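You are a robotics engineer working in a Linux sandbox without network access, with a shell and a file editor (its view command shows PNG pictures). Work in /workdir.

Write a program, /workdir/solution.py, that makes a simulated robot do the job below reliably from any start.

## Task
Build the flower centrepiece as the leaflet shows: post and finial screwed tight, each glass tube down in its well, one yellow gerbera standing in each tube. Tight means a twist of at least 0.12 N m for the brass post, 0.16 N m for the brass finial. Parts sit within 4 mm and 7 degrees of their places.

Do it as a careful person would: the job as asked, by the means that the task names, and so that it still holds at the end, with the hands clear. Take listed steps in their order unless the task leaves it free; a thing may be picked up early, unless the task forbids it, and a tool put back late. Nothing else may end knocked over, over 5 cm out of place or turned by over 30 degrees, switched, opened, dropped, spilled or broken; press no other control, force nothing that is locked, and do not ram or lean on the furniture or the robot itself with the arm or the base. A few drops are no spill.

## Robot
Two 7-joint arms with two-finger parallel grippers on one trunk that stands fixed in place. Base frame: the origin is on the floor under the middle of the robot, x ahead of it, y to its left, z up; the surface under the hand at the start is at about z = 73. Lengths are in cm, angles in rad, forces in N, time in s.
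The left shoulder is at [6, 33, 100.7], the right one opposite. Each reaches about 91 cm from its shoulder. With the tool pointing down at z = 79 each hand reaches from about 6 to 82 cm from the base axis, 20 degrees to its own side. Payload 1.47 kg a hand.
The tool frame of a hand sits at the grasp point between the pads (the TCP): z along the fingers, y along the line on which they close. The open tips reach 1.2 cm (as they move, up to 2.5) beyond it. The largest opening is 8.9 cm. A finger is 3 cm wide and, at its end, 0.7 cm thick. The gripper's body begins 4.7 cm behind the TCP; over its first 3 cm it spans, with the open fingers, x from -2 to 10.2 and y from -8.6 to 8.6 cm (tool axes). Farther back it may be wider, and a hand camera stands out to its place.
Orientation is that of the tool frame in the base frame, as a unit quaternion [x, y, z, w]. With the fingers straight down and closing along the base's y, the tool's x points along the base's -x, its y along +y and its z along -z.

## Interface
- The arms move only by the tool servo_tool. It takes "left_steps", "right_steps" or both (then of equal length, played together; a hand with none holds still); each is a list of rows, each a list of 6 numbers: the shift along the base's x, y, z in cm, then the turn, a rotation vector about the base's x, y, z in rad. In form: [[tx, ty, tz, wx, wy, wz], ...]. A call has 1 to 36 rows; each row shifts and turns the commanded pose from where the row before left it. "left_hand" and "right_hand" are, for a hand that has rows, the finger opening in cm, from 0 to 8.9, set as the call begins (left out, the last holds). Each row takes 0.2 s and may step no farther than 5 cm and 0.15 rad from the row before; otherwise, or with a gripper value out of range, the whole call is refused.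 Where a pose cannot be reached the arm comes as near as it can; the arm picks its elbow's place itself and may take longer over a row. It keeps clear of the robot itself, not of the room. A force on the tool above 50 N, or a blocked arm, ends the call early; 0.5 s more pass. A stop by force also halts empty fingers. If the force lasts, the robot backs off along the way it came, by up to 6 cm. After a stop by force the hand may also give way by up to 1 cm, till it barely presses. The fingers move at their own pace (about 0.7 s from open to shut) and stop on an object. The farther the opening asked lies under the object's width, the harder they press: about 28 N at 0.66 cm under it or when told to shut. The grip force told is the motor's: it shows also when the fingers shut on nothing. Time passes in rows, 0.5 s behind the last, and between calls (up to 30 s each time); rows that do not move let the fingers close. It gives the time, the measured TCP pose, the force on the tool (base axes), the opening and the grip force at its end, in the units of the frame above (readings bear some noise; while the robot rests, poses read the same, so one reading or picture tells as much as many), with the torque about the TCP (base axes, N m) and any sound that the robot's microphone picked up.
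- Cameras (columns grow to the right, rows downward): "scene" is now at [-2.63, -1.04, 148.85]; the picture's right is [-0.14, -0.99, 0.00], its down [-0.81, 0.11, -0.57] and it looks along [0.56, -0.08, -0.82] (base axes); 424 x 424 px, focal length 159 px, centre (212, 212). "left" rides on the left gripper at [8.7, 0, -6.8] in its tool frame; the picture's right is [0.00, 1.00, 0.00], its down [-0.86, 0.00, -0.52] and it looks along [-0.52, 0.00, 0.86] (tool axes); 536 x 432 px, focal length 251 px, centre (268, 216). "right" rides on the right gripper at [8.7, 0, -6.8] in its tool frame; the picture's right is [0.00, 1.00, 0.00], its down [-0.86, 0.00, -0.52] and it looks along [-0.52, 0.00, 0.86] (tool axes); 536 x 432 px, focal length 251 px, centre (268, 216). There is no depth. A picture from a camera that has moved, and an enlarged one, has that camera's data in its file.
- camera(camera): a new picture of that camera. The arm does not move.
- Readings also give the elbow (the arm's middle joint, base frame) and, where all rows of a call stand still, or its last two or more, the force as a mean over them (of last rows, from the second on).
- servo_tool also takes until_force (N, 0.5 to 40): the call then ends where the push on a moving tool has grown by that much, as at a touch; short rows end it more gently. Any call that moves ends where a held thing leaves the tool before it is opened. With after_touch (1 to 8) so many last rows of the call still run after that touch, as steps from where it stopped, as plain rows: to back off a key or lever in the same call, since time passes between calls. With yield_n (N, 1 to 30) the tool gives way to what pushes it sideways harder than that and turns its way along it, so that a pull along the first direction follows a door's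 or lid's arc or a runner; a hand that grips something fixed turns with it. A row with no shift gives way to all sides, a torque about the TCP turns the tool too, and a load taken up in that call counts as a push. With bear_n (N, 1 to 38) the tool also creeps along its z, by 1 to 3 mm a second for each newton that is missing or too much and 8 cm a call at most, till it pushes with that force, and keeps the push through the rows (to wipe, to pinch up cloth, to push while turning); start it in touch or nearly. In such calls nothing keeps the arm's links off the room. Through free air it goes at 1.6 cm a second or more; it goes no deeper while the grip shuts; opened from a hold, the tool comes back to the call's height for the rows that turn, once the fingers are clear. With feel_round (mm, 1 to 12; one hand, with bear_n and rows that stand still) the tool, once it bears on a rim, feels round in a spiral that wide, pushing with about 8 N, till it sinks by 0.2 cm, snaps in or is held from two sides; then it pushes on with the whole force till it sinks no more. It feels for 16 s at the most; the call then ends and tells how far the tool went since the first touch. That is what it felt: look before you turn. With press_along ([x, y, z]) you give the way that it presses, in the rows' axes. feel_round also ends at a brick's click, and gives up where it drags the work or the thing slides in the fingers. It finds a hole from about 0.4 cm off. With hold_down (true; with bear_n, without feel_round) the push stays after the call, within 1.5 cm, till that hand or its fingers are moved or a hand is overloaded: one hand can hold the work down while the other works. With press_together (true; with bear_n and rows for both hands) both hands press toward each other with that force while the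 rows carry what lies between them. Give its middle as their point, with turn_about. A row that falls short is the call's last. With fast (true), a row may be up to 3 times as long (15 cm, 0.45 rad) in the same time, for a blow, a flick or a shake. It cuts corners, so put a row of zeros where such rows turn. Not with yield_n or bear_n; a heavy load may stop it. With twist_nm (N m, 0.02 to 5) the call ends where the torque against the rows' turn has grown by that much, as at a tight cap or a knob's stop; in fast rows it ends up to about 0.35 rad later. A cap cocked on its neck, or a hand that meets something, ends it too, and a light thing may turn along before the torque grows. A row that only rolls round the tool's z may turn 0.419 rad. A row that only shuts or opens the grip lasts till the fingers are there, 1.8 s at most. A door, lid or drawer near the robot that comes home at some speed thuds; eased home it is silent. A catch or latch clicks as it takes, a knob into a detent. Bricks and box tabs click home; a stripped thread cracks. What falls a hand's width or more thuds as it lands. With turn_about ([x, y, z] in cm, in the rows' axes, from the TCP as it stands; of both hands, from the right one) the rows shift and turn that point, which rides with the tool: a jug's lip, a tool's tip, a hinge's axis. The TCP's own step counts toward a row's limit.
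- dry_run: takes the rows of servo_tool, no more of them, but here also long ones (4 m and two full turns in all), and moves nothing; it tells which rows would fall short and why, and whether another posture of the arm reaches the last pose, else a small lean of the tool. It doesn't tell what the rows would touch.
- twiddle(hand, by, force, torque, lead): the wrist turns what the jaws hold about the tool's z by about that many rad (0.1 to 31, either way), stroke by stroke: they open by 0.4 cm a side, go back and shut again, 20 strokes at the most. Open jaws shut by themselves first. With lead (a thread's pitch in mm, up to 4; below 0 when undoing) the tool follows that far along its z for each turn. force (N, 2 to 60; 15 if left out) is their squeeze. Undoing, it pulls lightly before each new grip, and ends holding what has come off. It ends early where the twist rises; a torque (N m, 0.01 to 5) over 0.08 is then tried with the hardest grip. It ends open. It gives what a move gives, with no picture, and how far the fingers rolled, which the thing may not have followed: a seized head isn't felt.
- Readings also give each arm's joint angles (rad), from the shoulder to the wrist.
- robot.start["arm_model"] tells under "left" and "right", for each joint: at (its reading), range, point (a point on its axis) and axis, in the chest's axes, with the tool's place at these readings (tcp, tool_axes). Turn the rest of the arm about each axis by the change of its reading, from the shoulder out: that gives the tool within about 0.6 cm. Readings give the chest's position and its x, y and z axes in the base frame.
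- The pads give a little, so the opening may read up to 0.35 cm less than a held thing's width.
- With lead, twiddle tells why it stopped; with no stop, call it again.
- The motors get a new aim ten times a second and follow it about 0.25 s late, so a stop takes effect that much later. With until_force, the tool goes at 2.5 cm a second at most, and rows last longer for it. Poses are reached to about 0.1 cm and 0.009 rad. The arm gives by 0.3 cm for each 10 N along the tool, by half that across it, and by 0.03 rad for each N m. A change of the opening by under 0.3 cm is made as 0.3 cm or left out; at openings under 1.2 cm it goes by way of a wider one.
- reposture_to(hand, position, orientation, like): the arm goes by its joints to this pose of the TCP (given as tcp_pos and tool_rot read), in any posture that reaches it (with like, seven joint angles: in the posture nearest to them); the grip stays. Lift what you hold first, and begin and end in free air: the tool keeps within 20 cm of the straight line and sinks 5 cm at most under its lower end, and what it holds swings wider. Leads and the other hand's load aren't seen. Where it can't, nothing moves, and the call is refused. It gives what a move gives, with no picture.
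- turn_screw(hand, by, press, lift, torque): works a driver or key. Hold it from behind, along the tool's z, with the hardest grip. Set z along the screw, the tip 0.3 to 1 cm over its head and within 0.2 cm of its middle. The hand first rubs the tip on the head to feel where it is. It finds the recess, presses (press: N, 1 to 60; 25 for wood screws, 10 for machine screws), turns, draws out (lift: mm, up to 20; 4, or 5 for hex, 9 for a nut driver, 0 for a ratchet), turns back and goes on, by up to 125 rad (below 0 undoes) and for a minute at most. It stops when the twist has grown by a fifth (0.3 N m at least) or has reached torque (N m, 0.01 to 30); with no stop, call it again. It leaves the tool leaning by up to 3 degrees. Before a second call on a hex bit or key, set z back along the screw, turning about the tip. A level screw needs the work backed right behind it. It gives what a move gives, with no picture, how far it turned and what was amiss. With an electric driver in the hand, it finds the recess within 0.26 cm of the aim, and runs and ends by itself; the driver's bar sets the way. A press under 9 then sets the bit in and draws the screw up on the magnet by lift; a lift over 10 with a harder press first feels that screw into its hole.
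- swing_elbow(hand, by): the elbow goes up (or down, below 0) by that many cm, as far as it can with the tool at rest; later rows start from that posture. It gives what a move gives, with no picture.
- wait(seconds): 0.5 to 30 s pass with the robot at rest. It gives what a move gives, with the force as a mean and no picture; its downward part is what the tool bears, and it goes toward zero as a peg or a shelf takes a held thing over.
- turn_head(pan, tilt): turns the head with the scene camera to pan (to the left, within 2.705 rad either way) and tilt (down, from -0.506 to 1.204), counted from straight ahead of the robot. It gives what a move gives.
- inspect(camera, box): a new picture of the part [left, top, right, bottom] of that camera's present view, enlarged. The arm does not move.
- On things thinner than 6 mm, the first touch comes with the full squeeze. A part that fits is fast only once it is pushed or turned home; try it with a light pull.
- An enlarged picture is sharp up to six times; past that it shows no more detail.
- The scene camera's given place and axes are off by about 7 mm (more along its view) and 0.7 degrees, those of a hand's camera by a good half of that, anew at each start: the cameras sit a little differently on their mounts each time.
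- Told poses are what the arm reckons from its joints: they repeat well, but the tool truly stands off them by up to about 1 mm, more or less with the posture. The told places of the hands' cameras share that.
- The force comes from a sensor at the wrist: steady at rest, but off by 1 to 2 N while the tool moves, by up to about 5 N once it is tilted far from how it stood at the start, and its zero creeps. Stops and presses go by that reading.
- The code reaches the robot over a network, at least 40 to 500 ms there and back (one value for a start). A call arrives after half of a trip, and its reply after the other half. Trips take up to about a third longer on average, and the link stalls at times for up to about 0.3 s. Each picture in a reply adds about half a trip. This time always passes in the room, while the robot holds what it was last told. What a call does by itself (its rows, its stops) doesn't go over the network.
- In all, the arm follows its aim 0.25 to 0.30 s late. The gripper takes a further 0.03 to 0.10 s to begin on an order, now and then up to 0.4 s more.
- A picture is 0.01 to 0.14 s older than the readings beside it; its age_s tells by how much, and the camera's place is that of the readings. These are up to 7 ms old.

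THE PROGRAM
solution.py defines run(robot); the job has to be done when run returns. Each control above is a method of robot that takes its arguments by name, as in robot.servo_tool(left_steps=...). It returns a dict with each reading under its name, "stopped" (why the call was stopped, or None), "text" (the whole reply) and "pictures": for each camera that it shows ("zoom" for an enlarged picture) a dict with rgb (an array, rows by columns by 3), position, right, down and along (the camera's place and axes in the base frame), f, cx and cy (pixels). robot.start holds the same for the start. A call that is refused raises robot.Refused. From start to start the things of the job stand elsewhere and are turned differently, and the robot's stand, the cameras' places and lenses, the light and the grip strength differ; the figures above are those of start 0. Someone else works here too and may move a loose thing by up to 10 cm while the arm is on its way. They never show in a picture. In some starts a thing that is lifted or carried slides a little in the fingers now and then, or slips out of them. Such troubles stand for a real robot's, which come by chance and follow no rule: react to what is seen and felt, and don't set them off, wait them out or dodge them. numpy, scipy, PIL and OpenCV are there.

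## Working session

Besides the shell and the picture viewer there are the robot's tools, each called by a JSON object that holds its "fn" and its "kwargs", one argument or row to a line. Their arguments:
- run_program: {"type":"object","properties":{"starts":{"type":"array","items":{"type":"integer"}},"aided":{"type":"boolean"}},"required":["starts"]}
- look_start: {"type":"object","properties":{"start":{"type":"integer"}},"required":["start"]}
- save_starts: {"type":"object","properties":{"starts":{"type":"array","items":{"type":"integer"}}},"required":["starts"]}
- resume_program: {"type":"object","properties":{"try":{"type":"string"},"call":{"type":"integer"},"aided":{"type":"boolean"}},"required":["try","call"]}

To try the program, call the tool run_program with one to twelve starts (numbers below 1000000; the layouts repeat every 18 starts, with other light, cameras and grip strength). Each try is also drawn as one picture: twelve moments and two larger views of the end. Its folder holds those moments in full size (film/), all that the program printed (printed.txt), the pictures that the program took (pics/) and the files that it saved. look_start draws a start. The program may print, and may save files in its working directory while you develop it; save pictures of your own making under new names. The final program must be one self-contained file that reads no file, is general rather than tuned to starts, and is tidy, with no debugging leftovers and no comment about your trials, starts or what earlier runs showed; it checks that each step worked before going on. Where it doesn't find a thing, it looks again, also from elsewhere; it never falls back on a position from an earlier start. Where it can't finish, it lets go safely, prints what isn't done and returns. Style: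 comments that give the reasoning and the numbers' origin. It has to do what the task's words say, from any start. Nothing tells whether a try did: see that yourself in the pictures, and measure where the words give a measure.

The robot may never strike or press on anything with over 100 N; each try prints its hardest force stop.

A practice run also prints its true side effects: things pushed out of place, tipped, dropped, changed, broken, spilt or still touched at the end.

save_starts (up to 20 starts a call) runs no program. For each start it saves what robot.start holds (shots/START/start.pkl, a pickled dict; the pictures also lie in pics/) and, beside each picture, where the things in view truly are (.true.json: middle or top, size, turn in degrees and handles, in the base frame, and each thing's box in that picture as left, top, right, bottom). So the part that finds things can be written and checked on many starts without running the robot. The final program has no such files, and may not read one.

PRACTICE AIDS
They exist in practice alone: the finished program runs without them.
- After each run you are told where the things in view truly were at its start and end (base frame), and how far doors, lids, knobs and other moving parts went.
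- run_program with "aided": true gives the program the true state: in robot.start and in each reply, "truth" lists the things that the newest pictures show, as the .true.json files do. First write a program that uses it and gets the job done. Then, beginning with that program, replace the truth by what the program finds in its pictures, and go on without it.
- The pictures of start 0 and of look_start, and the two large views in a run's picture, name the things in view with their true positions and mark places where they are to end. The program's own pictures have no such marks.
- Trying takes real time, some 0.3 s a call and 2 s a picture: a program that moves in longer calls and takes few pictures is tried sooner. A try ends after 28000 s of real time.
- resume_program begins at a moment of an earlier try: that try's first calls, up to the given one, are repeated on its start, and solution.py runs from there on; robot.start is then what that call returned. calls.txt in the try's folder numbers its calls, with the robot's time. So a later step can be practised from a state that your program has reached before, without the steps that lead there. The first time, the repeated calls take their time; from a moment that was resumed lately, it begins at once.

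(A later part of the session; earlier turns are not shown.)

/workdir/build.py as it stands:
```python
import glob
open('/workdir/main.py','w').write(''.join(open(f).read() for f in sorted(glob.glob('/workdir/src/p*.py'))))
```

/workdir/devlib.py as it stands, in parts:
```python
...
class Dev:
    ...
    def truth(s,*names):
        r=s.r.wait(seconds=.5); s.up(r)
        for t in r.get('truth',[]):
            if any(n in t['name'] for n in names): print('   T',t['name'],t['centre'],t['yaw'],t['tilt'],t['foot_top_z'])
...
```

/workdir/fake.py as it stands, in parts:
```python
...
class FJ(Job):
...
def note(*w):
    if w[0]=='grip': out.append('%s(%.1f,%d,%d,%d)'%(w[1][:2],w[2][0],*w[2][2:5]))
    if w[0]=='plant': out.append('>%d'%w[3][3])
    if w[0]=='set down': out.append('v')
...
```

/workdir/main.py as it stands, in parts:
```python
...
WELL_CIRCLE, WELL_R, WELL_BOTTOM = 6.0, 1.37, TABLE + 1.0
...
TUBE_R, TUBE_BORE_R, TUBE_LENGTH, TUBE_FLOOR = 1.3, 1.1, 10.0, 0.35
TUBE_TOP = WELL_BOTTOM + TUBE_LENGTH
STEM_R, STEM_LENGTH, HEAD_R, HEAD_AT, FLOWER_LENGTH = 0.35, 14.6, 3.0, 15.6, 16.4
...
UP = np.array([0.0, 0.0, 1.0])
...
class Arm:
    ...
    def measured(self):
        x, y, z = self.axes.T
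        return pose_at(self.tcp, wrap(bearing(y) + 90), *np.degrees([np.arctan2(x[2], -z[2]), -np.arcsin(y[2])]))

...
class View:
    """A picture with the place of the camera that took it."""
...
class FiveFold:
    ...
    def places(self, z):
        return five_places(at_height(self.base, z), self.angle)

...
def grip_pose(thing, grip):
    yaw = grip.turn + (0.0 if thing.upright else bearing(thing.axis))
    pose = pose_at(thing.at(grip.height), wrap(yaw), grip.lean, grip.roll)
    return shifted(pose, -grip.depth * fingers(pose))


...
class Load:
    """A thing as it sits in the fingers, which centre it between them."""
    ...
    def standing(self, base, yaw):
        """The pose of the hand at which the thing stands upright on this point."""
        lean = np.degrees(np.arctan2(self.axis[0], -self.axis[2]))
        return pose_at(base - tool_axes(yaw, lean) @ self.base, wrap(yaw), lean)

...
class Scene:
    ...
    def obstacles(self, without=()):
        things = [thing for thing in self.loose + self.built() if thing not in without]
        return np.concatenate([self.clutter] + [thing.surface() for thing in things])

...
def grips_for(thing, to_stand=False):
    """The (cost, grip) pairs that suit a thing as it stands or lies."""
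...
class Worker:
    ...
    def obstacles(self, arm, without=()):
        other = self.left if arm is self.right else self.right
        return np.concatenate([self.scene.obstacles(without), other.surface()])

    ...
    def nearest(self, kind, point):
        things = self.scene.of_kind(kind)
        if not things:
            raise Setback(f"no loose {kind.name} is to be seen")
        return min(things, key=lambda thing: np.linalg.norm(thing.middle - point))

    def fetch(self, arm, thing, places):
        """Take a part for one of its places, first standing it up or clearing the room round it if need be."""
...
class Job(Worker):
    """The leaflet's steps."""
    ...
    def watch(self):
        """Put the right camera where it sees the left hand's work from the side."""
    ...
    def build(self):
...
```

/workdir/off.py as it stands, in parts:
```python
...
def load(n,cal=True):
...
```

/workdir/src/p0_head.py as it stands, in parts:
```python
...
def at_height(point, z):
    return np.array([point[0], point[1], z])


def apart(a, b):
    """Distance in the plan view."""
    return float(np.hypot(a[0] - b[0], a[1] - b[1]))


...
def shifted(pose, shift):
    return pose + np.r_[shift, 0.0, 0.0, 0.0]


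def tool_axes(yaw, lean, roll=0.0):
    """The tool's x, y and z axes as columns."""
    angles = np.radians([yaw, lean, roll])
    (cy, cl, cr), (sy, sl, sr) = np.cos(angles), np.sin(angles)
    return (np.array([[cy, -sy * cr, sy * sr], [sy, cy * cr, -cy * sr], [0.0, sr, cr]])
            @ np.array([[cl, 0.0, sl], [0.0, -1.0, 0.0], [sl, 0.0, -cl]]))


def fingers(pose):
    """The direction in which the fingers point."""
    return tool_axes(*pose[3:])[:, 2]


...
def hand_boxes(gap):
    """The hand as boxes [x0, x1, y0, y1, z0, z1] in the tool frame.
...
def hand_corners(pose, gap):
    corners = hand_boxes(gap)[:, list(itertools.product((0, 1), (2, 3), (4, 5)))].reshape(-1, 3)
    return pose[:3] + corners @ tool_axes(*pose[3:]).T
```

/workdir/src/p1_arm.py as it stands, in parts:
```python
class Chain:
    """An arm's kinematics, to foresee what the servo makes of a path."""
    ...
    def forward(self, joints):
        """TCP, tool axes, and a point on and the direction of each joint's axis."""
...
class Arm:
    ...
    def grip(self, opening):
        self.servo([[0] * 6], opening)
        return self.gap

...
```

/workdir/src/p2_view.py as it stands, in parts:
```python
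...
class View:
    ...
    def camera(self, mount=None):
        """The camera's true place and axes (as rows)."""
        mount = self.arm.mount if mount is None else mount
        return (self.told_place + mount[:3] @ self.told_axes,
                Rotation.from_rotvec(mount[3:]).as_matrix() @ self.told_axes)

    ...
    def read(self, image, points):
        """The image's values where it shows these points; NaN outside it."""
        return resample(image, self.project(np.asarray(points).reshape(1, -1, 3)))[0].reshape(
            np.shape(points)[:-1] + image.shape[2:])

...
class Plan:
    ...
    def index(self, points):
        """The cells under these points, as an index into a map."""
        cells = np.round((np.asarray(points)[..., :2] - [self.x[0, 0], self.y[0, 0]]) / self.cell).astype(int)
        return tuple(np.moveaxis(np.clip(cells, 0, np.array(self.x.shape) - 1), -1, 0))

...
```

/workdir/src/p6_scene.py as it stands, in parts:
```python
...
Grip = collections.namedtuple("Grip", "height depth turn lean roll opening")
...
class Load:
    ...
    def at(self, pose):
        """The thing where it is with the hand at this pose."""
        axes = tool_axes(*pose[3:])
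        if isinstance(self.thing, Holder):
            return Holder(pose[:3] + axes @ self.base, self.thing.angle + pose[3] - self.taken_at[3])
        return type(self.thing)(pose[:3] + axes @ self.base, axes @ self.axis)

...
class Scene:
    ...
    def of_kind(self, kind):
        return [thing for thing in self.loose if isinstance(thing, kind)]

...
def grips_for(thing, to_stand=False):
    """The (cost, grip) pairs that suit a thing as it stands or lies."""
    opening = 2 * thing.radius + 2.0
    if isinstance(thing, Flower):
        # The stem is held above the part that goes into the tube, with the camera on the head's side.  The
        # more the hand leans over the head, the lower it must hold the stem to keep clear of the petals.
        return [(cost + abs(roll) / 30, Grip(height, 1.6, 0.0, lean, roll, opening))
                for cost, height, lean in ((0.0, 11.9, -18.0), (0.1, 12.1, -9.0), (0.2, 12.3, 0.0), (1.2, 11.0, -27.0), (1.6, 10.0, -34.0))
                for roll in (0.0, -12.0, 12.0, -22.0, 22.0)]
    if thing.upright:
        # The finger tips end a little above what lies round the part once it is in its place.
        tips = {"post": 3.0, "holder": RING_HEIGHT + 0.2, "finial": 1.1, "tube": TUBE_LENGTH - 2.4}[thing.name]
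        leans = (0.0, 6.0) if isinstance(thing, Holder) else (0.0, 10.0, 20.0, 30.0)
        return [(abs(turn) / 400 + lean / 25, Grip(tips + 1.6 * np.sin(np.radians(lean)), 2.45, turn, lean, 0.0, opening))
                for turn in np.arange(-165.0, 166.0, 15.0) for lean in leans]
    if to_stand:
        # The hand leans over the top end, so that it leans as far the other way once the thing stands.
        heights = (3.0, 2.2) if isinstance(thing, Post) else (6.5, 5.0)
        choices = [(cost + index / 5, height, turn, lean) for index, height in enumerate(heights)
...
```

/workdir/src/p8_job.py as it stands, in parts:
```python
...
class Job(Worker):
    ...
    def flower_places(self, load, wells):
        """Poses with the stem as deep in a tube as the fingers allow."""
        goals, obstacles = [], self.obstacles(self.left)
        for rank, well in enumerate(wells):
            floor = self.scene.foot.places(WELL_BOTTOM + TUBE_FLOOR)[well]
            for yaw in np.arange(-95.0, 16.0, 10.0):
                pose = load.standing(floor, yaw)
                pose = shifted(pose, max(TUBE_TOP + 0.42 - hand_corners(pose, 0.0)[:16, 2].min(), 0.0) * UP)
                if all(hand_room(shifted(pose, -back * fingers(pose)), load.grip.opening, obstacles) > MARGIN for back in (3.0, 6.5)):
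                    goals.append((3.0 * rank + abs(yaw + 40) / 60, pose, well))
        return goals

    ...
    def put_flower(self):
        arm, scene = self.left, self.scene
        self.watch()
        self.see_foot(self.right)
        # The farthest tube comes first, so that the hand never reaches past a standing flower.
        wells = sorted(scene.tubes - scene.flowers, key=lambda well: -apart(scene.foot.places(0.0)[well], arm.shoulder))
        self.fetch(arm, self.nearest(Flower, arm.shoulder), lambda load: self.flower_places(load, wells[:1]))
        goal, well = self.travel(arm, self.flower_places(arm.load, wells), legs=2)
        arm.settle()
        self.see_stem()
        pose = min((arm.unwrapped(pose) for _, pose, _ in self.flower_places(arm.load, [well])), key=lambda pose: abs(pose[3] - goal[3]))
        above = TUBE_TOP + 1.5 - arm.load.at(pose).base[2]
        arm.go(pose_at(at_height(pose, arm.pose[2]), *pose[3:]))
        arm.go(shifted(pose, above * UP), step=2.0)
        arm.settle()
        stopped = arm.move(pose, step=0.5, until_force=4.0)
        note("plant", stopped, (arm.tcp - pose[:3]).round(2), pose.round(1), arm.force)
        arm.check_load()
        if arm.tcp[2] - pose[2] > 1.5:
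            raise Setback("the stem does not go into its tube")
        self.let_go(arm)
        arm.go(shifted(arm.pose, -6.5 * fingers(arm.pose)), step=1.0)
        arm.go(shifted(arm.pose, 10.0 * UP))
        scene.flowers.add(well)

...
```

```bash
cd /workdir; timeout 550 python3 fake.py 22 23 24 25 26 27 28 29 30 31 32 33 34 35 2>&1 | cut -c1-330
cat > t8.py <<'E'
from fake import *
def follow(self, joints, poses):
    track=[]
    for i,pose in enumerate(poses):
        want,before=tool_axes(*pose[3:]),joints
        for _ in range(4):
            tcp,tool,points,axes=self.forward(joints); spin=want@tool.T
            error=np.r_[(pose[:3]-tcp)/100,(spin-spin.T)[[2,0,1],[1,2,0]]/2]
            if np.abs(error).max()<2e-3: break
            J=np.r_[np.cross(axes,tcp-points).T/100,axes.T]; joints=joints+J.T@np.linalg.solve(J@J.T+1e-4*np.eye(6),error)
        else: L.append(('conv',i,len(poses),pose.round(0),joints.round(2))); return None
        room=np.minimum(joints-self.limits[:,0],self.limits[:,1]-joints)
        if room.min()<.12: L.append(('lim',i,len(poses),pose.round(0),joints.round(2))); return None
        if np.abs(joints-before).max()>.6: L.append(('jump',i,len(poses),pose.round(0),joints.round(2))); return None
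        track.append(joints)
    L.append(('ok',poses[-1].round(0),joints.round(2)))
    return track
Chain.follow=follow; L=[]
import fake; fake.out=[]
j=FJ(int(sys.argv[1]))
try: j.build()
except SystemExit: pass
for l in L[-int(sys.argv[2]):]: print(*l)
E
python3 t8.py 19 40
```

```text
The centrepiece is built.
22 po(4.5,180,-15,0) v po(3.0,180,45,0) v po(3.0,0,0,0) ho(1.1,0,0,0) fi(1.1,60,0,0) tu(7.6,0,0,0) tu(7.6,0,0,0) tu(7.6,0,0,0) tu(7.6,0,0,0) tu(7.6,0,0,0) fl(11.9,0,-18,0) >-25 fl(11.9,0,-18,0) >-85 fl(12.1,0,-9,0) >-35 fl(12.3,0,0,-22) >-95 fl(11.9,0,-18,0) >-35 t=4 calls=303
The centrepiece is built.
23 po(2.8,0,0,0) v po(3.0,180,45,0) v po(3.0,0,0,0) ho(1.1,0,0,0) fi(1.1,0,0,0) tu(7.6,0,0,0) tu(7.9,0,10,0) tu(7.6,0,0,0) tu(7.6,0,0,0) tu(7.6,0,0,0) fl(11.9,0,-18,0) >-65 fl(11.9,0,-18,0) >-35 fl(12.1,0,-9,0) >-75 fl(12.3,0,0,-22) >-35 fl(12.1,0,-9,0) >-55 t=4 calls=303
The centrepiece is built.
24 po(2.2,0,-25,0) v po(3.3,0,10,0) ho(1.1,0,0,0) fi(1.1,30,0,0) tu(7.6,0,0,0) tu(7.6,0,0,0) tu(7.6,0,0,0) tu(7.6,0,0,0) tu(7.6,0,0,0) fl(11.9,0,-18,0) >-55 fl(11.9,0,-18,0) >-35 fl(11.9,0,-18,0) >-45 fl(12.3,0,0,0) >-25 fl(11.9,0,-18,0) >-25 t=5 calls=284
The centrepiece is built.
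25 po(2.8,180,0,0) v tu(7.6,0,0,0) v tu(7.6,0,0,0) v po(2.2,0,-25,0) v po(3.0,0,0,0) ho(1.1,0,0,0) fi(1.1,0,0,0) tu(7.6,0,0,0) tu(7.6,0,0,0) tu(7.6,0,0,0) tu(7.6,0,0,0) tu(7.6,0,0,0) fl(11.9,0,-18,0) >-25 fl(11.9,0,-18,0) >-35 fl(12.3,0,0,22) >-25 fl(11.9,0,-18,0) >-35 fl(12.3,0,0,22) >-35 t=5 calls=339
flower 3: there is no room to take the flower
26 tu(7.6,0,0,0) v po(2.8,0,0,0) v po(3.0,180,45,0) v po(3.0,-15,0,0) ho(1.1,0,0,0) fi(1.1,-15,0,0) tu(7.6,0,0,0) tu(7.6,0,0,0) tu(7.6,0,0,0) tu(7.6,-15,0,0) tu(7.6,0,0,0) fl(11.9,0,-18,0) >-35 fl(11.9,0,-18,0) >-45 t=5 calls=267
The centrepiece is built.
27 po(3.5,180,15,0) v po(2.2,180,45,0) v po(3.0,0,0,0) ho(1.1,0,0,0) fi(1.1,0,0,0) tu(7.6,0,0,0) tu(7.6,0,0,0) tu(7.6,0,0,0) tu(7.6,0,0,0) tu(7.6,0,0,0) fl(11.9,0,-18,0) >-95 fl(12.1,0,-9,0) >-55 fl(11.9,0,-18,22) >-45 fl(12.1,0,-9,0) >-25 fl(12.1,0,-9,0) >-15 t=5 calls=303
The centrepiece is built.
28 po(2.8,0,0,0) v po(3.0,180,45,0) v po(3.0,0,0,0) ho(1.1,0,0,0) fi(1.1,60,0,0) tu(7.6,0,0,0) tu(7.6,0,0,0) tu(7.6,0,0,0) tu(7.6,0,0,0) tu(4.3,0,15,0) v tu(6.5,180,45,0) v tu(7.6,0,0,0) fl(11.9,0,-18,0) >-35 fl(12.1,0,-9,0) >-75 fl(11.9,0,-18,0) >-35 fl(11.9,0,-18,0) >-25 fl(12.1,0,-9,12) >-35 t=5 calls=340
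The centrepiece is built.
29 po(3.0,0,-35,0) v po(3.5,0,20,0) ho(1.2,0,6,0) fi(1.1,0,0,0) tu(7.6,0,0,0) tu(7.6,0,0,0) tu(8.2,0,20,0) tu(7.6,0,0,0) tu(7.6,0,0,0) fl(11.9,0,-18,0) >-25 fl(11.9,0,-18,0) >-35 fl(12.1,0,-9,12) >-25 fl(11.9,0,-18,0) >-35 fl(12.1,0,-9,22) >-25 t=10 calls=281
The centrepiece is built.
30 po(2.0,180,-15,0) v tu(7.6,0,0,0) v po(3.0,0,-35,0) v po(3.0,0,0,0) ho(1.1,0,0,0) fi(1.1,0,0,0) tu(7.6,0,0,0) tu(7.6,-45,0,0) tu(7.6,60,0,0) tu(7.6,0,0,0) tu(7.6,0,0,0) fl(11.9,0,-18,0) >-65 fl(11.9,0,-18,0) >-35 fl(12.3,0,0,12) >-75 fl(11.9,0,-18,0) >-35 fl(12.3,0,0,12) >-35 t=5 calls=320
The centrepiece is built.
31 po(3.0,180,55,0) v po(3.0,0,0,0) ho(1.1,0,0,0) fi(1.1,-60,0,0) tu(7.6,0,0,0) tu(7.6,30,0,0) tu(7.6,0,0,0) tu(7.6,0,0,0) tu(7.6,0,0,0) fl(11.9,0,-18,0) >-25 fl(11.9,0,-18,0) >-35 fl(11.9,0,-18,0) >-35 fl(12.1,0,-9,0) >-45 fl(11.9,0,-18,0) >-45 t=4 calls=281
The centrepiece is built.
32 po(2.8,0,0,0) v po(3.0,180,45,0) v po(3.0,0,0,0) ho(1.1,0,0,0) fi(1.1,75,0,0) tu(7.9,30,10,0) tu(8.2,30,20,0) tu(7.6,0,0,0) tu(7.6,0,0,0) tu(7.6,0,0,0) fl(12.1,0,-9,0) >-5 fl(11.9,0,-18,0) >-25 fl(11.9,0,-18,0) >-55 fl(12.1,0,-9,0) >-5 fl(12.3,0,0,0) >-65 t=7 calls=301
The centrepiece is built.
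33 po(3.0,0,-25,0) v po(3.0,0,0,0) ho(1.1,0,0,0) fi(1.1,-15,0,0) tu(7.6,0,0,0) tu(7.6,0,0,0) tu(7.6,0,0,0) tu(7.6,0,0,0) tu(7.6,0,0,0) fl(11.9,0,-18,0) >-35 fl(12.1,0,-9,0) >-45 fl(11.9,0,-18,0) >-35 fl(11.9,0,-18,0) >-35 fl(12.1,0,-9,0) >-35 t=4 calls=281
flower 5: no loose flower is to be seen
34 po(3.0,0,-35,0) v po(3.0,0,0,0) ho(1.1,0,0,0) fi(1.1,0,0,0) tu(7.6,0,0,0) tu(7.6,0,0,0) tu(7.6,0,0,0) tu(7.6,0,0,0) tu(7.6,0,0,0) fl(11.9,0,-18,0) >-35 fl(12.1,0,-9,0) >-75 fl(11.9,0,-18,0) >-35 fl(12.3,0,0,0) >-85 t=3 calls=260
The centrepiece is built.
35 po(3.0,0,-25,0) v po(3.0,-15,0,0) ho(1.1,0,0,0) fi(1.1,-15,0,0) tu(7.6,0,0,0) tu(7.9,0,10,0) tu(7.6,0,0,0) tu(7.6,0,0,0) tu(7.6,0,0,0) fl(11.9,0,-18,0) >-25 fl(11.9,0,-18,0) >-55 fl(12.1,0,-9,0) >-75 fl(11.9,0,-18,0) >-65 fl(12.3,0,0,0) >5 t=6 calls=282
flower 1: there is no room to take the flower
ok [ 35. -34.  83.   0.   0.   0.] [-2.07  0.85  1.95  2.77 -0.95  1.03  0.67]
ok [ 46. -14.  84.   0.   0.   0.] [-1.52 -0.29  1.96  2.29  0.39  0.78  0.16]
ok [ 35. -34.  83.   0.   0.   0.] [-2.07  0.85  1.95  2.77 -0.95  1.03  0.67]
ok [ 46. -14.  84.   0.  -0.   0.] [-1.52 -0.29  1.96  2.29  0.39  0.78  0.17]
ok [ 68. -23.  87.   9.  13.   0.] [-2.27 -0.66  2.28  1.74  0.69  0.8  -0.43]
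ok [ 68. -23.  87.   9.  13.   0.] [ 0.13  0.47  0.03  1.78 -0.02  0.67  0.02]
ok [  68.  -23.   76. -168.    0.    0.] [ 0.5   0.84 -0.44  1.52  0.42  0.88  2.85]
ok [ 61. -36.  76. -73.  -0.   0.] [ 0.19  0.58 -0.27  1.92  0.24  0.67  1.06]
ok [  68.  -23.   76. -168.    0.    0.] [ 0.5   0.84 -0.44  1.52  0.42  0.88  2.85]
ok [ 61. -36.  76. -73.  -0.   0.] [ 0.19  0.58 -0.27  1.92  0.24  0.67  1.06]
ok [ 60. -36.  87.  -3.  13.   0.] [ 0.11  0.24 -0.17  2.13  0.07  0.55 -0.05]
ok [ 60. -33.  76. -73.  45.   0.] [ 0.6   0.64 -0.39  1.99 -0.87  0.76  2.27]
conv 33 46 [ 62. -36.  96. -10. -33.   0.] [-0.04  1.05 -0.18  0.48  0.19  2.19  0.07]
lim 35 92 [  61.  -34.   96. -179.   12.    0.] [ 0.39  0.5  -0.54  1.45  0.22  1.47  2.95]
conv 35 46 [ 59. -38.  96.  -5. -39.   0.] [-0.06  1.17 -0.2   0.28  0.16  2.38 -0.05]
lim 35 92 [  59.  -35.   96. -179.   12.    0.] [ 0.4   0.45 -0.55  1.52  0.2   1.44  2.95]
ok [ 55. -36.  81.   0. -45.   0.] [ 0.11  0.99 -0.28  1.06  0.14  1.89 -0.15]
ok [ 60. -33.  76. -73.  45.   0.] [ 0.6   0.64 -0.39  1.99 -0.87  0.76  2.27]
conv 33 46 [ 62. -36.  96. -10. -33.   0.] [-0.04  1.05 -0.18  0.48  0.19  2.19  0.07]
lim 35 92 [  61.  -34.   96. -179.   12.    0.] [ 0.39  0.5  -0.54  1.45  0.22  1.47  2.95]
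conv 35 46 [ 59. -38.  96.  -5. -39.   0.] [-0.06  1.17 -0.2   0.28  0.16  2.38 -0.05]
lim 35 92 [  59.  -35.   96. -179.   12.    0.] [ 0.4   0.45 -0.55  1.52  0.2   1.44  2.95]
ok [ 55. -36.  81.   0. -45.   0.] [ 0.11  0.99 -0.28  1.06  0.14  1.89 -0.15]
ok [ 49. -36.  95.  -4.  31.   0.] [ 0.17 -0.39 -0.28  2.7  -0.29  0.28  0.21]
ok [ 53. -36.  83.   0.   0.   0.] [ 0.33  0.23 -0.41  2.2   0.14  0.73 -0.17]
ok [52. -9. 84.  0. -0.  0.] [ 0.63  0.31 -0.16  2.03  0.07  0.8   0.43]
ok [ 53. -36.  83.   0.   0.   0.] [ 0.33  0.23 -0.41  2.2   0.14  0.73 -0.17]
ok [52. -9. 84.  0.  0.  0.] [ 0.64  0.31 -0.18  2.03  0.08  0.8   0.42]
ok [  37.  -21.  110. -125.  -20.    0.] [ 0.36 -0.73 -0.09  2.37  0.16  1.22  2.43]
ok [ 45.  14.  88. -26.  13.   0.] [ 0.24 -0.12  0.21  2.51  0.05  0.52 -0.03]
ok [ 46.  10.  78. -85.   0.   0.] [ 0.34  0.31  0.18  2.28 -0.1   0.56 -0.87]
ok [ 46.  10.  77. -85.   0. -12.] [ 0.32  0.41  0.17  2.09  0.06  0.83 -1.05]
ok [ 46.  10.  77. -85.   0.  12.] [ 0.36  0.25  0.17  2.42 -0.5   0.34 -0.5 ]
ok [ 46.  10.  77. -85.   0. -22.] [ 0.3   0.52  0.15  1.91  0.14  1.05 -1.12]
ok [ 45.  11.  77. -85. -34.  12.] [ 0.48  0.51  0.28  2.01 -0.74  1.14 -0.17]
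ok [ 46.  10.  78. -85.   0.   0.] [ 0.41  0.31  0.12  2.28 -0.07  0.56 -0.9 ]
ok [ 46.  10.  77. -85.   0. -12.] [ 0.39  0.41  0.09  2.09  0.11  0.83 -1.08]
ok [ 46.  10.  77. -85.   0.  12.] [ 0.4   0.25  0.13  2.42 -0.47  0.34 -0.52]
ok [ 46.  10.  77. -85.   0. -22.] [ 0.38  0.52  0.06  1.91  0.19  1.06 -1.16]
ok [ 45.  11.  77. -85. -34.  12.] [ 0.47  0.52  0.29  2.01 -0.75  1.14 -0.17]
```

```bash
cd /workdir; cat > t8.py <<'E'
from fake import *
import fake; fake.out=[]
j=FJ(int(sys.argv[1]))
try: j.build()
except SystemExit: pass
j.watch()
sc=j.scene; obs=j.obstacles(j.left)
wells=sorted(sc.tubes-sc.flowers,key=lambda w:-apart(sc.foot.places(0.)[w],j.left.shoulder))
print(sc.foot.base,sc.foot.places(0.)[wells],j.right.pose)
fl=j.nearest(Flower,j.left.shoulder)
def worst(pose,gap):
    local=(obs-pose[:3])@tool_axes(*pose[3:]); b=hand_boxes(gap)
    d=np.linalg.norm(np.maximum(np.maximum(b[:,0::2]-local[:,None],local[:,None]-b[:,1::2]),0),axis=-1); i,k=np.unravel_index(d.argmin(),d.shape)
    return '%.2f b%d %s'%(d.min(),k,(obs[i]-at_height(sc.foot.base,0)).round(1))
for c,g in grips_for(fl)[::5]:
    p=grip_pose(fl,g); L=Load(fl,p,g); print(g,'pick',worst(p,2.7))
    for yaw in(-85,-65,-45,-25,-5,15):
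        pose=L.standing(sc.foot.places(WELL_BOTTOM+TUBE_FLOOR)[wells[0]],yaw)
        lift=max(TUBE_TOP+.42-hand_corners(pose,0.)[:16,2].min(),0); pose=shifted(pose,lift*UP)
        print('  ',yaw,'%.2f'%lift,[worst(shifted(pose,-b*fingers(pose)),2.7) for b in(0,3,6.5)])
E
python3 t8.py 19
```

```text
flower 1: there is no room to take the flower
[46.089 -7.508 73.   ] [[ 51.781  -9.407   0.   ]
 [ 46.043 -13.508   0.   ]
 [ 49.654  -2.682   0.   ]
 [ 40.369  -9.318   0.   ]
 [ 42.6    -2.627   0.   ]] [  36.902  -20.629  109.932 -125.     -20.       0.   ]
Grip(height=11.9, depth=1.6, turn=0.0, lean=-18.0, roll=0.0, opening=2.7) pick 0.00 b13 [ 1.9  5.5 81.1]
   -85 0.00 ['0.50 b1 [ 7.  -1.9 84. ]', '2.11 b0 [ 5.  -0.8 84. ]', '2.53 b0 [ 2.9  3.7 84. ]']
   -65 0.00 ['0.50 b0 [ 4.6 -2.5 84. ]', '1.68 b2 [ 1.  -0.3 84.7]', '2.52 b1 [ 4.7  4.2 84. ]']
   -45 0.00 ['0.00 b12 [-2.4  5.5 84. ]', '1.30 b0 [ 1.  -0.3 84.7]', '1.84 b0 [ 0.   1.  84.7]']
   -25 0.00 ['0.00 b12 [-4.1  3.8 84. ]', '1.50 b0 [ 0.6 -0.8 84.7]', '1.85 b0 [ 0.  -1.  84.7]']
   -5 0.00 ['0.00 b12 [-5.7 -0.5 84. ]', '1.35 b12 [-7.  -1.8 84. ]', '1.85 b1 [ 0.   1.  84.7]']
   15 0.00 ['0.00 b12 [-5.7 -3.1 84. ]', '1.38 b1 [ 0.6 -0.8 84.7]', '1.93 b1 [-0.6 -0.8 84.7]']
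Grip(height=12.1, depth=1.6, turn=0.0, lean=-9.0, roll=0.0, opening=2.7) pick 0.14 b13 [ 2.4  5.5 84. ]
   -85 0.00 ['0.75 b0 [ 4.6 -2.5 84. ]', '1.73 b6 [ 2.3  4.8 84. ]', '1.82 b0 [ 3.6  3.5 84. ]']
   -65 0.00 ['0.47 b11 [-3.5  6.2 84. ]', '1.39 b2 [ 1.   0.3 84.7]', '1.81 b1 [ 4.7  4.2 84. ]']
   -45 0.00 ['0.00 b12 [-2.4  5.5 82.5]', '0.64 b12 [-4.1  6.  84. ]', '1.13 b0 [ 0.   1.  84.7]']
   -25 0.00 ['0.00 b12 [-3.5  3.6 82.5]', '0.81 b12 [-4.8  4.9 84. ]', '1.14 b0 [ 0.  -1.  84.7]']
   -5 0.00 ['0.00 b12 [-5.1 -0.7 82.5]', '0.51 b12 [-7.  -1.8 84. ]', '1.16 b1 [ 0.   1.  84.7]']
   15 0.00 ['0.00 b12 [-5.1 -2.9 82.5]', '0.95 b1 [ 0.6 -0.8 84.7]', '1.27 b1 [ 0.  -1.  84.7]']
Grip(height=12.3, depth=1.6, turn=0.0, lean=0.0, roll=0.0, opening=2.7) pick 1.00 b0 [-0.7 18.8 75.9]
   -85 0.00 ['0.31 b10 [ 2.4  4.2 84. ]', '0.72 b8 [ 2.9  6.  84. ]', '1.10 b0 [ 3.6  3.5 84. ]']
   -65 0.00 ['0.00 b8 [-0.6  0.8 84.7]', '0.34 b10 [-2.2  4.9 84. ]', '0.79 b8 [-4.1  6.  84. ]']
   -45 0.00 ['0.00 b12 [-3.5  6.7 81.1]', '0.00 b12 [-4.2  6.5 81.1]', '0.41 b0 [ 0.   1.  84.7]']
   -25 0.00 ['0.00 b12 [-5.3  4.9 81.1]', '0.00 b12 [-5.3  4.9 81.1]', '0.41 b0 [-0.6 -0.8 84.7]']
   -5 0.00 ['0.00 b12 [-5.7 -0.  81.1]', '0.00 b12 [-7.  -0.5 81.1]', '0.40 b10 [-7.  -1.8 84. ]']
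   15 0.00 ['0.00 b12 [-6.4 -3.5 81.1]', '0.30 b5 [-1.  -0.3 84.7]', '0.62 b1 [ 0.  -1.  84.7]']
Grip(height=11.0, depth=1.6, turn=0.0, lean=-27.0, roll=0.0, opening=2.7) pick 0.00 b13 [ 1.9  5.5 81.1]
   -85 0.90 ['0.44 b1 [ 7.  -1.9 84. ]', '2.46 b0 [ 5.  -0.8 84. ]', '3.44 b0 [ 3.6  3.5 84. ]']
   -65 0.90 ['0.44 b0 [ 4.6 -2.5 84. ]', '2.09 b0 [ 1.  -0.3 84.7]', '3.28 b0 [ 0.6  0.8 84.7]']
   -45 0.90 ['0.54 b0 [ 5. -3. 84.]', '1.86 b0 [ 1.  -0.3 84.7]', '2.74 b0 [ 0.6  0.8 84.7]']
   -25 0.90 ['0.44 b1 [ 6.3 -0.8 84. ]', '2.14 b0 [ 0.6 -0.8 84.7]', '2.74 b0 [ 0.  -1.  84.7]']
   -5 0.90 ['0.44 b0 [ 5.7 -3.2 84. ]', '2.03 b1 [ 1.  -0.3 84.7]', '2.76 b1 [ 0.   1.  84.7]']
   15 0.90 ['0.54 b0 [ 6.3 -3.  84. ]', '1.85 b1 [ 1.  -0.3 84.7]', '2.79 b1 [ 0.  -1.  84.7]']
Grip(height=10.0, depth=1.6, turn=0.0, lean=-34.0, roll=0.0, opening=2.7) pick 0.00 b14 [ 1.9  5.5 81.1]
   -85 1.90 ['0.44 b0 [ 4.4 -1.9 84. ]', '2.72 b0 [ 5.  -0.8 84. ]', '4.12 b0 [ 3.6  3.5 84. ]']
   -65 1.90 ['0.44 b1 [ 6.8 -1.2 84. ]', '2.27 b0 [ 1.  -0.3 84.7]', '3.82 b0 [ 0.6  0.8 84.7]']
   -45 1.90 ['0.47 b0 [ 4.6 -2.5 84. ]', '2.22 b0 [ 1.  -0.3 84.7]', '3.42 b0 [ 0.6  0.8 84.7]']
   -25 1.90 ['0.44 b0 [ 5. -3. 84.]', '2.56 b0 [ 0.6 -0.8 84.7]', '3.42 b0 [ 0.  -1.  84.7]']
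   -5 1.90 ['0.44 b1 [ 5.7 -0.6 84. ]', '2.44 b1 [ 1.  -0.3 84.7]', '3.43 b1 [ 0.6  0.8 84.7]']
   15 1.90 ['0.47 b1 [ 5.  -0.8 84. ]', '2.16 b1 [ 1.  -0.3 84.7]', '1.45 b11 [-13.5 -11.5 106.8]']
```

```bash
cd /workdir; python3 - <<'E'
p='src/p6_scene.py'; s=open(p).read()
a=s.index("        # The stem is held above the part"); b=s.index("    if thing.upright:\n        # The finger")
s=s[:a]+'''        # The stem is best held above the part that goes into the tube.  The more the hand leans over the
        # head, the lower it must hold the stem to clear the petals, and the farther the flower has to slide.
        holds = [(0.0, 11.9, 18.0), (0.1, 12.1, 9.0), (0.2, 12.3, 0.0), (1.0, 11.0, 27.0), (1.4, 10.0, 34.0)]
        holds += [(cost, height, lean) for cost, height in ((1.5, 10.0), (2.0, 8.5)) for lean in (0.0, 9.0, 18.0, 27.0)]
        return [(cost + abs(roll) / 30 + turn / 400, Grip(height, 1.6, turn, lean if turn else -lean, roll, opening))
                for cost, height, lean in holds for turn in (0.0, 180.0) for roll in (0.0, -12.0, 12.0, -22.0, 22.0)]
'''+s[b:]
open(p,'w').write(s)
p='src/p8_job.py'; s=open(p).read()
s=s.replace('''            for yaw in np.arange(-95.0, 16.0, 10.0):
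                pose = load.standing(floor, yaw)
''','''            for way in np.arange(-95.0, 16.0, 5.0):  # of the fingers; these keep the hand side on to the right camera
                pose = load.standing(floor, way + load.grip.turn)
''').replace("abs(yaw + 40) / 60, pose, well","abs(way + 40) / 80, pose, well")
s=s.replace('''        self.fetch(arm, self.nearest(Flower, arm.shoulder), lambda load: self.flower_places(load, wells[:1]))
''','''        # The flower whose head lies nearest the foot comes first, while there is the most room for the camera.
        self.nearest(Flower, scene.foot.base)
        flower = min(scene.of_kind(Flower), key=lambda flower: apart(flower.at(HEAD_AT + 5.0), scene.foot.base))
        self.fetch(arm, flower, lambda load: self.flower_places(load, wells[:1]))
''')
open(p,'w').write(s)
E
sed -i "s/out.append('%s(%.1f,%d,%d,%d)'%(w\[1\]\[:2\],w\[2\]\[0\],\*w\[2\]\[2:5\]))/out.append('%s(%.1f,%d,%d,%d)'%(w[1][:2],w[2][0],*w[2][2:5]))/" fake.py
(timeout 570 python3 fake.py 18 19 20 21 22 23 24 25 26 > f1.txt 2>&1 & timeout 570 python3 fake.py 27 28 29 30 31 32 33 34 35 > f2.txt 2>&1; wait); cat f1.txt f2.txt | grep -v built | sed -E 's/^([0-9]+) .*tu\([^)]*\) fl/\1 fl/'
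```

```text
18 fl(12.1,180,9,0) >175 fl(11.9,0,-18,0) >-60 fl(11.9,0,-18,0) >-55 fl(12.3,0,0,0) >-40 fl(12.1,180,9,0) >-215 t=5 calls=285
19 fl(11.9,180,18,0) >120 fl(11.9,0,-18,0) >-35 fl(12.3,0,0,0) >-70 fl(11.9,180,18,22) >-255 fl(12.1,0,-9,0) >-25 t=8 calls=342
20 fl(12.1,0,-9,0) >-35 fl(11.9,0,-18,0) >-45 fl(12.3,0,0,12) >-20 fl(11.9,0,-18,0) >-40 fl(12.1,0,-9,0) >-25 t=5 calls=304
21 fl(12.1,0,-9,0) >-35 fl(12.1,180,9,-22) >115 fl(11.9,0,-18,0) >-40 fl(11.9,0,-18,0) >-35 fl(11.9,0,-18,0) >-40 t=5 calls=285
22 fl(12.1,0,-9,0) >-10 fl(11.9,0,-18,0) >-65 fl(11.9,0,-18,0) >-40 fl(12.1,0,-9,0) >-40 fl(11.9,0,-18,0) >-40 t=4 calls=302
23 fl(12.1,0,-9,0) >-65 fl(11.9,0,-18,0) >-40 fl(12.1,0,-9,0) >-20 fl(11.9,0,-18,0) >-35 fl(12.1,180,9,0) >135 t=5 calls=306
24 fl(11.9,0,-18,0) >-60 fl(11.9,0,-18,-12) >-35 fl(11.9,0,-18,0) >-40 fl(12.3,0,0,0) >-45 fl(12.3,180,0,12) >-205 t=7 calls=282
25 fl(12.1,180,9,0) >155 fl(12.1,0,-9,22) >-55 fl(11.9,0,-18,0) >-40 fl(11.9,0,-18,0) >-40 fl(11.9,0,-18,0) >-30 t=5 calls=339
26 fl(12.1,180,9,0) >145 fl(12.1,0,-9,12) >-65 fl(11.9,0,-18,0) >-30 fl(11.9,0,-18,0) >-30 fl(11.9,0,-18,0) >-40 t=6 calls=326
27 fl(12.1,0,-9,0) >-50 fl(11.9,0,-18,0) >-45 fl(11.9,0,-18,0) >-40 fl(12.3,0,0,-12) >-45 fl(12.1,0,-9,0) >-25 t=5 calls=302
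28 fl(12.1,0,-9,0) >-15 fl(11.9,0,-18,0) >-45 fl(12.1,0,-9,12) >-45 fl(11.9,0,-18,0) >-40 fl(11.9,0,-18,0) >-40 t=5 calls=340
29 fl(11.9,180,18,0) >150 fl(11.9,0,-18,22) >-35 fl(11.9,0,-18,0) >-40 fl(11.9,0,-18,0) >-40 fl(11.9,0,-18,0) >-35 t=12 calls=283
30 fl(11.9,180,18,0) >120 fl(12.1,0,-9,12) >-50 fl(11.9,0,-18,0) >-35 fl(11.9,0,-18,0) >-40 fl(11.9,0,-18,0) >-35 t=6 calls=320
31 fl(11.9,0,-18,0) >-30 fl(12.1,0,-9,0) >-80 fl(10.0,0,0,12) >-5 fl(11.9,0,-18,0) >-40 fl(12.1,0,-9,-12) >-40 t=5 calls=282
32 fl(12.1,180,9,0) >160 fl(11.9,0,-18,0) >-55 fl(11.9,0,-18,12) >-70 fl(11.9,0,-18,0) >-40 fl(12.1,0,-9,0) >-40 t=6 calls=303
33 fl(12.1,0,-9,0) >-30 fl(11.9,0,-18,0) >-40 fl(12.1,0,-9,0) >-45 fl(11.9,0,-18,0) >-35 fl(11.9,0,-18,0) >-30 t=4 calls=280
flower 5: no loose flower is to be seen
34 fl(11.9,180,18,0) >140 fl(11.9,0,-18,12) >-55 fl(11.9,0,-18,0) >-40 fl(11.9,0,-18,0) >-30 t=5 calls=261
35 fl(11.9,0,-18,0) >-25 fl(12.3,0,0,0) >-95 fl(11.9,0,-18,0) >-40 fl(11.9,0,-18,0) >-40 fl(11.9,0,-18,0) >-25 t=5 calls=282
```

```bash
cd /workdir; cat > devrun.py <<'E'
"""Development wrapper: logs notes, views and (when aided) the truth."""
import sys,pickle,traceback,time; sys.path.insert(0,'/workdir')
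import main, numpy as np
np.set_printoptions(precision=2,suppress=True,linewidth=200)
class Spy:
    def __init__(s,r): s.r=r; s.start=r.start; s.Refused=r.Refused; s.n=0; s.truth=r.start.get('truth',[]); s.t=0
    def __getattr__(s,k):
        f=getattr(s.r,k)
        def g(**kw):
            s.n+=1; rep=f(**kw); s.t=rep.get('time',s.t); s.last=rep
            if rep.get('truth'): s.truth=rep['truth']
            txt=rep.get('text','')
            extra=[l for l in txt.split('\n') if l and not l.startswith(('time','left_','right_','chest','head pan','truth','It is shown'))]
            if k not in('camera','inspect') and extra: print('   #%d %s: %s'%(s.n,k,' | '.join(extra)[:400]),file=LOG,flush=True)
            return rep
        return g
def run(robot,hook=None):
    global LOG
    LOG=open('log.txt','w'); spy=Spy(robot); views=[]
    KEY={'tube':'glass','flower':'gerbera'}
    def tr(name,p):
        c=[t for t in spy.truth if KEY.get(name,name) in t['name'] and 'stand' not in t['name'] and 'rest' not in t['name']]
        if not c: return ''
        t=min(c,key=lambda t:np.linalg.norm(np.array(t['centre'])-p)); return 'TRUE %s yaw %s tilt %s z %s'%(t['centre'],t['yaw'],t['tilt'],t['foot_top_z'])
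    def note(*w):
        x=''
        if w[0]=='see': x=tr(w[1],w[2]+w[3]*{'flower':8.2,'tube':5,'post':4}.get(w[1],0))
        if w[0]=='foot': x=tr('foot',w[1])
        if w[0] in('seat','plant','set down','feel','stem') :
            a=job.left if w[0] in('plant','stem') else job.right
            if a.load:
                th=a.load.at(a.measured()); x='est %s '%th.middle+tr(th.name,th.middle)
        print('#%d t%.0f v%d'%(spy.n,spy.t,len(views)),*w,x,file=LOG,flush=True)
    main.note=note
    def pr(*w): print(*w); note('PRINT',*w)
    main.print=pr
    init=main.View.__init__
    def vinit(v,pic,arm):
        init(v,pic,arm); views.append(dict(call=spy.n,side=arm.side,gap=v.gap,told_place=v.told_place,told_axes=v.told_axes,focal=v.focal,centre=v.centre,pose=arm.pose.copy()))
    main.View.__init__=vinit
    job=main.Job(spy)
    if hook: hook(job,spy,note)
    try: job.build()
    except Exception: traceback.print_exc(); traceback.print_exc(file=LOG)
    finally:
        pickle.dump(dict(views=views,cal={a.side:(a.mount,a.white) for a in(job.left,job.right)},scene=job.scene,table=job.table),open('views.pkl','wb'))
        print('calls',spy.n,'pictures',len(views),'time %.0f'%spy.t,'cpu %.0f'%time.process_time())
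E
cat > solution.py <<'E'
import sys; sys.path.insert(0,'/workdir')
import devrun
def run(robot): devrun.run(robot)
E
python3 build.py
```

```text
(no output)
```

{"fn": "run_program", "kwargs": {
  "starts": [21],
  "aided": true
}}

```text
start 21: the program ran to its end; ended at 1607 s after 963 calls; force stops 0; side effects: none; picture: runs/012_start21/film.png
truly, at the start (base frame, cm): marble foot middle [50.3, -12.3, 74.5], turned 1.0 degrees; five-ring tube holder middle [58.5, -41.3, 73.8], turned 111.0 degrees; glass flower tube middle [33.6, -18.9, 78.0], turned 64.0 degrees; glass flower tube middle [64.0, -20.4, 78.0], turned 2.0 degrees; glass flower tube middle [32.8, -11.6, 78.0], turned 35.0 degrees; glass flower tube middle [43.4, -48.0, 78.0], turned 150.0 degrees; glass flower tube middle [66.5, -13.7, 78.0], turned 97.0 degrees; yellow silk gerbera middle [35.6, 10.6, 75.9], turned -80.0 degrees; yellow silk gerbera middle [41.6, 16.0, 75.9], turned 100.0 degrees; yellow silk gerbera middle [46.5, 9.6, 75.9], turned -80.0 degrees; yellow silk gerbera middle [52.5, 15.0, 75.9], turned 100.0 degrees; yellow silk gerbera middle [57.5, 8.6, 75.9], turned -80.0 degrees; brass post middle [37.7, -3.9, 74.1], turned -50.0 degrees; brass finial middle [38.6, -35.0, 74.4], turned 39.0 degrees; wooden flower rest middle [46.8, 12.5, 74.6], turned -95.0 degrees; wooden tube stand middle [49.0, -27.8, 73.8], turned -90.0 degrees
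truly, at the end (base frame, cm): marble foot middle [50.0, -13.3, 74.5], turned -7.0 degrees; five-ring tube holder middle [49.6, -12.9, 81.1], turned 130.0 degrees; glass flower tube middle [33.0, -19.1, 78.0], turned 73.0 degrees; glass flower tube middle [64.0, -20.4, 78.0], turned 2.0 degrees; glass flower tube middle [32.3, -12.0, 78.0], turned 45.0 degrees; glass flower tube middle [43.4, -48.0, 78.0], turned 150.0 degrees; glass flower tube middle [66.5, -13.7, 78.0], turned 97.0 degrees; yellow silk gerbera middle [35.6, 10.6, 75.9], turned -80.0 degrees; yellow silk gerbera middle [41.6, 16.0, 75.9], turned 100.0 degrees; yellow silk gerbera middle [46.5, 9.6, 75.9], turned -80.0 degrees; yellow silk gerbera middle [52.5, 15.0, 75.9], turned 100.0 degrees; yellow silk gerbera middle [57.5, 8.6, 75.9], turned -80.0 degrees; brass post middle [50.0, -13.3, 78.9], turned -3.0 degrees; brass finial middle [50.0, -13.3, 83.3], turned 1.0 degrees; crank knob middle [37.5, 37.0, 74.7], turned -90.0 degrees; spinner crank middle [37.5, 46.9, 74.4], turned -90.0 degrees
tube 1: the tube does not go into its place
tube 1: the tube does not go into its place
tube 1: the tube does not go into its place
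tube 1: the tube does not go into its place
tube 1: the tube does not go into its place
Not done: tube 1, tube 2, tube 3, tube 4, tube 5, flower 1, flower 2, flower 3, flower 4, flower 5
calls 963 pictures 189 time 1606 cpu 75
```

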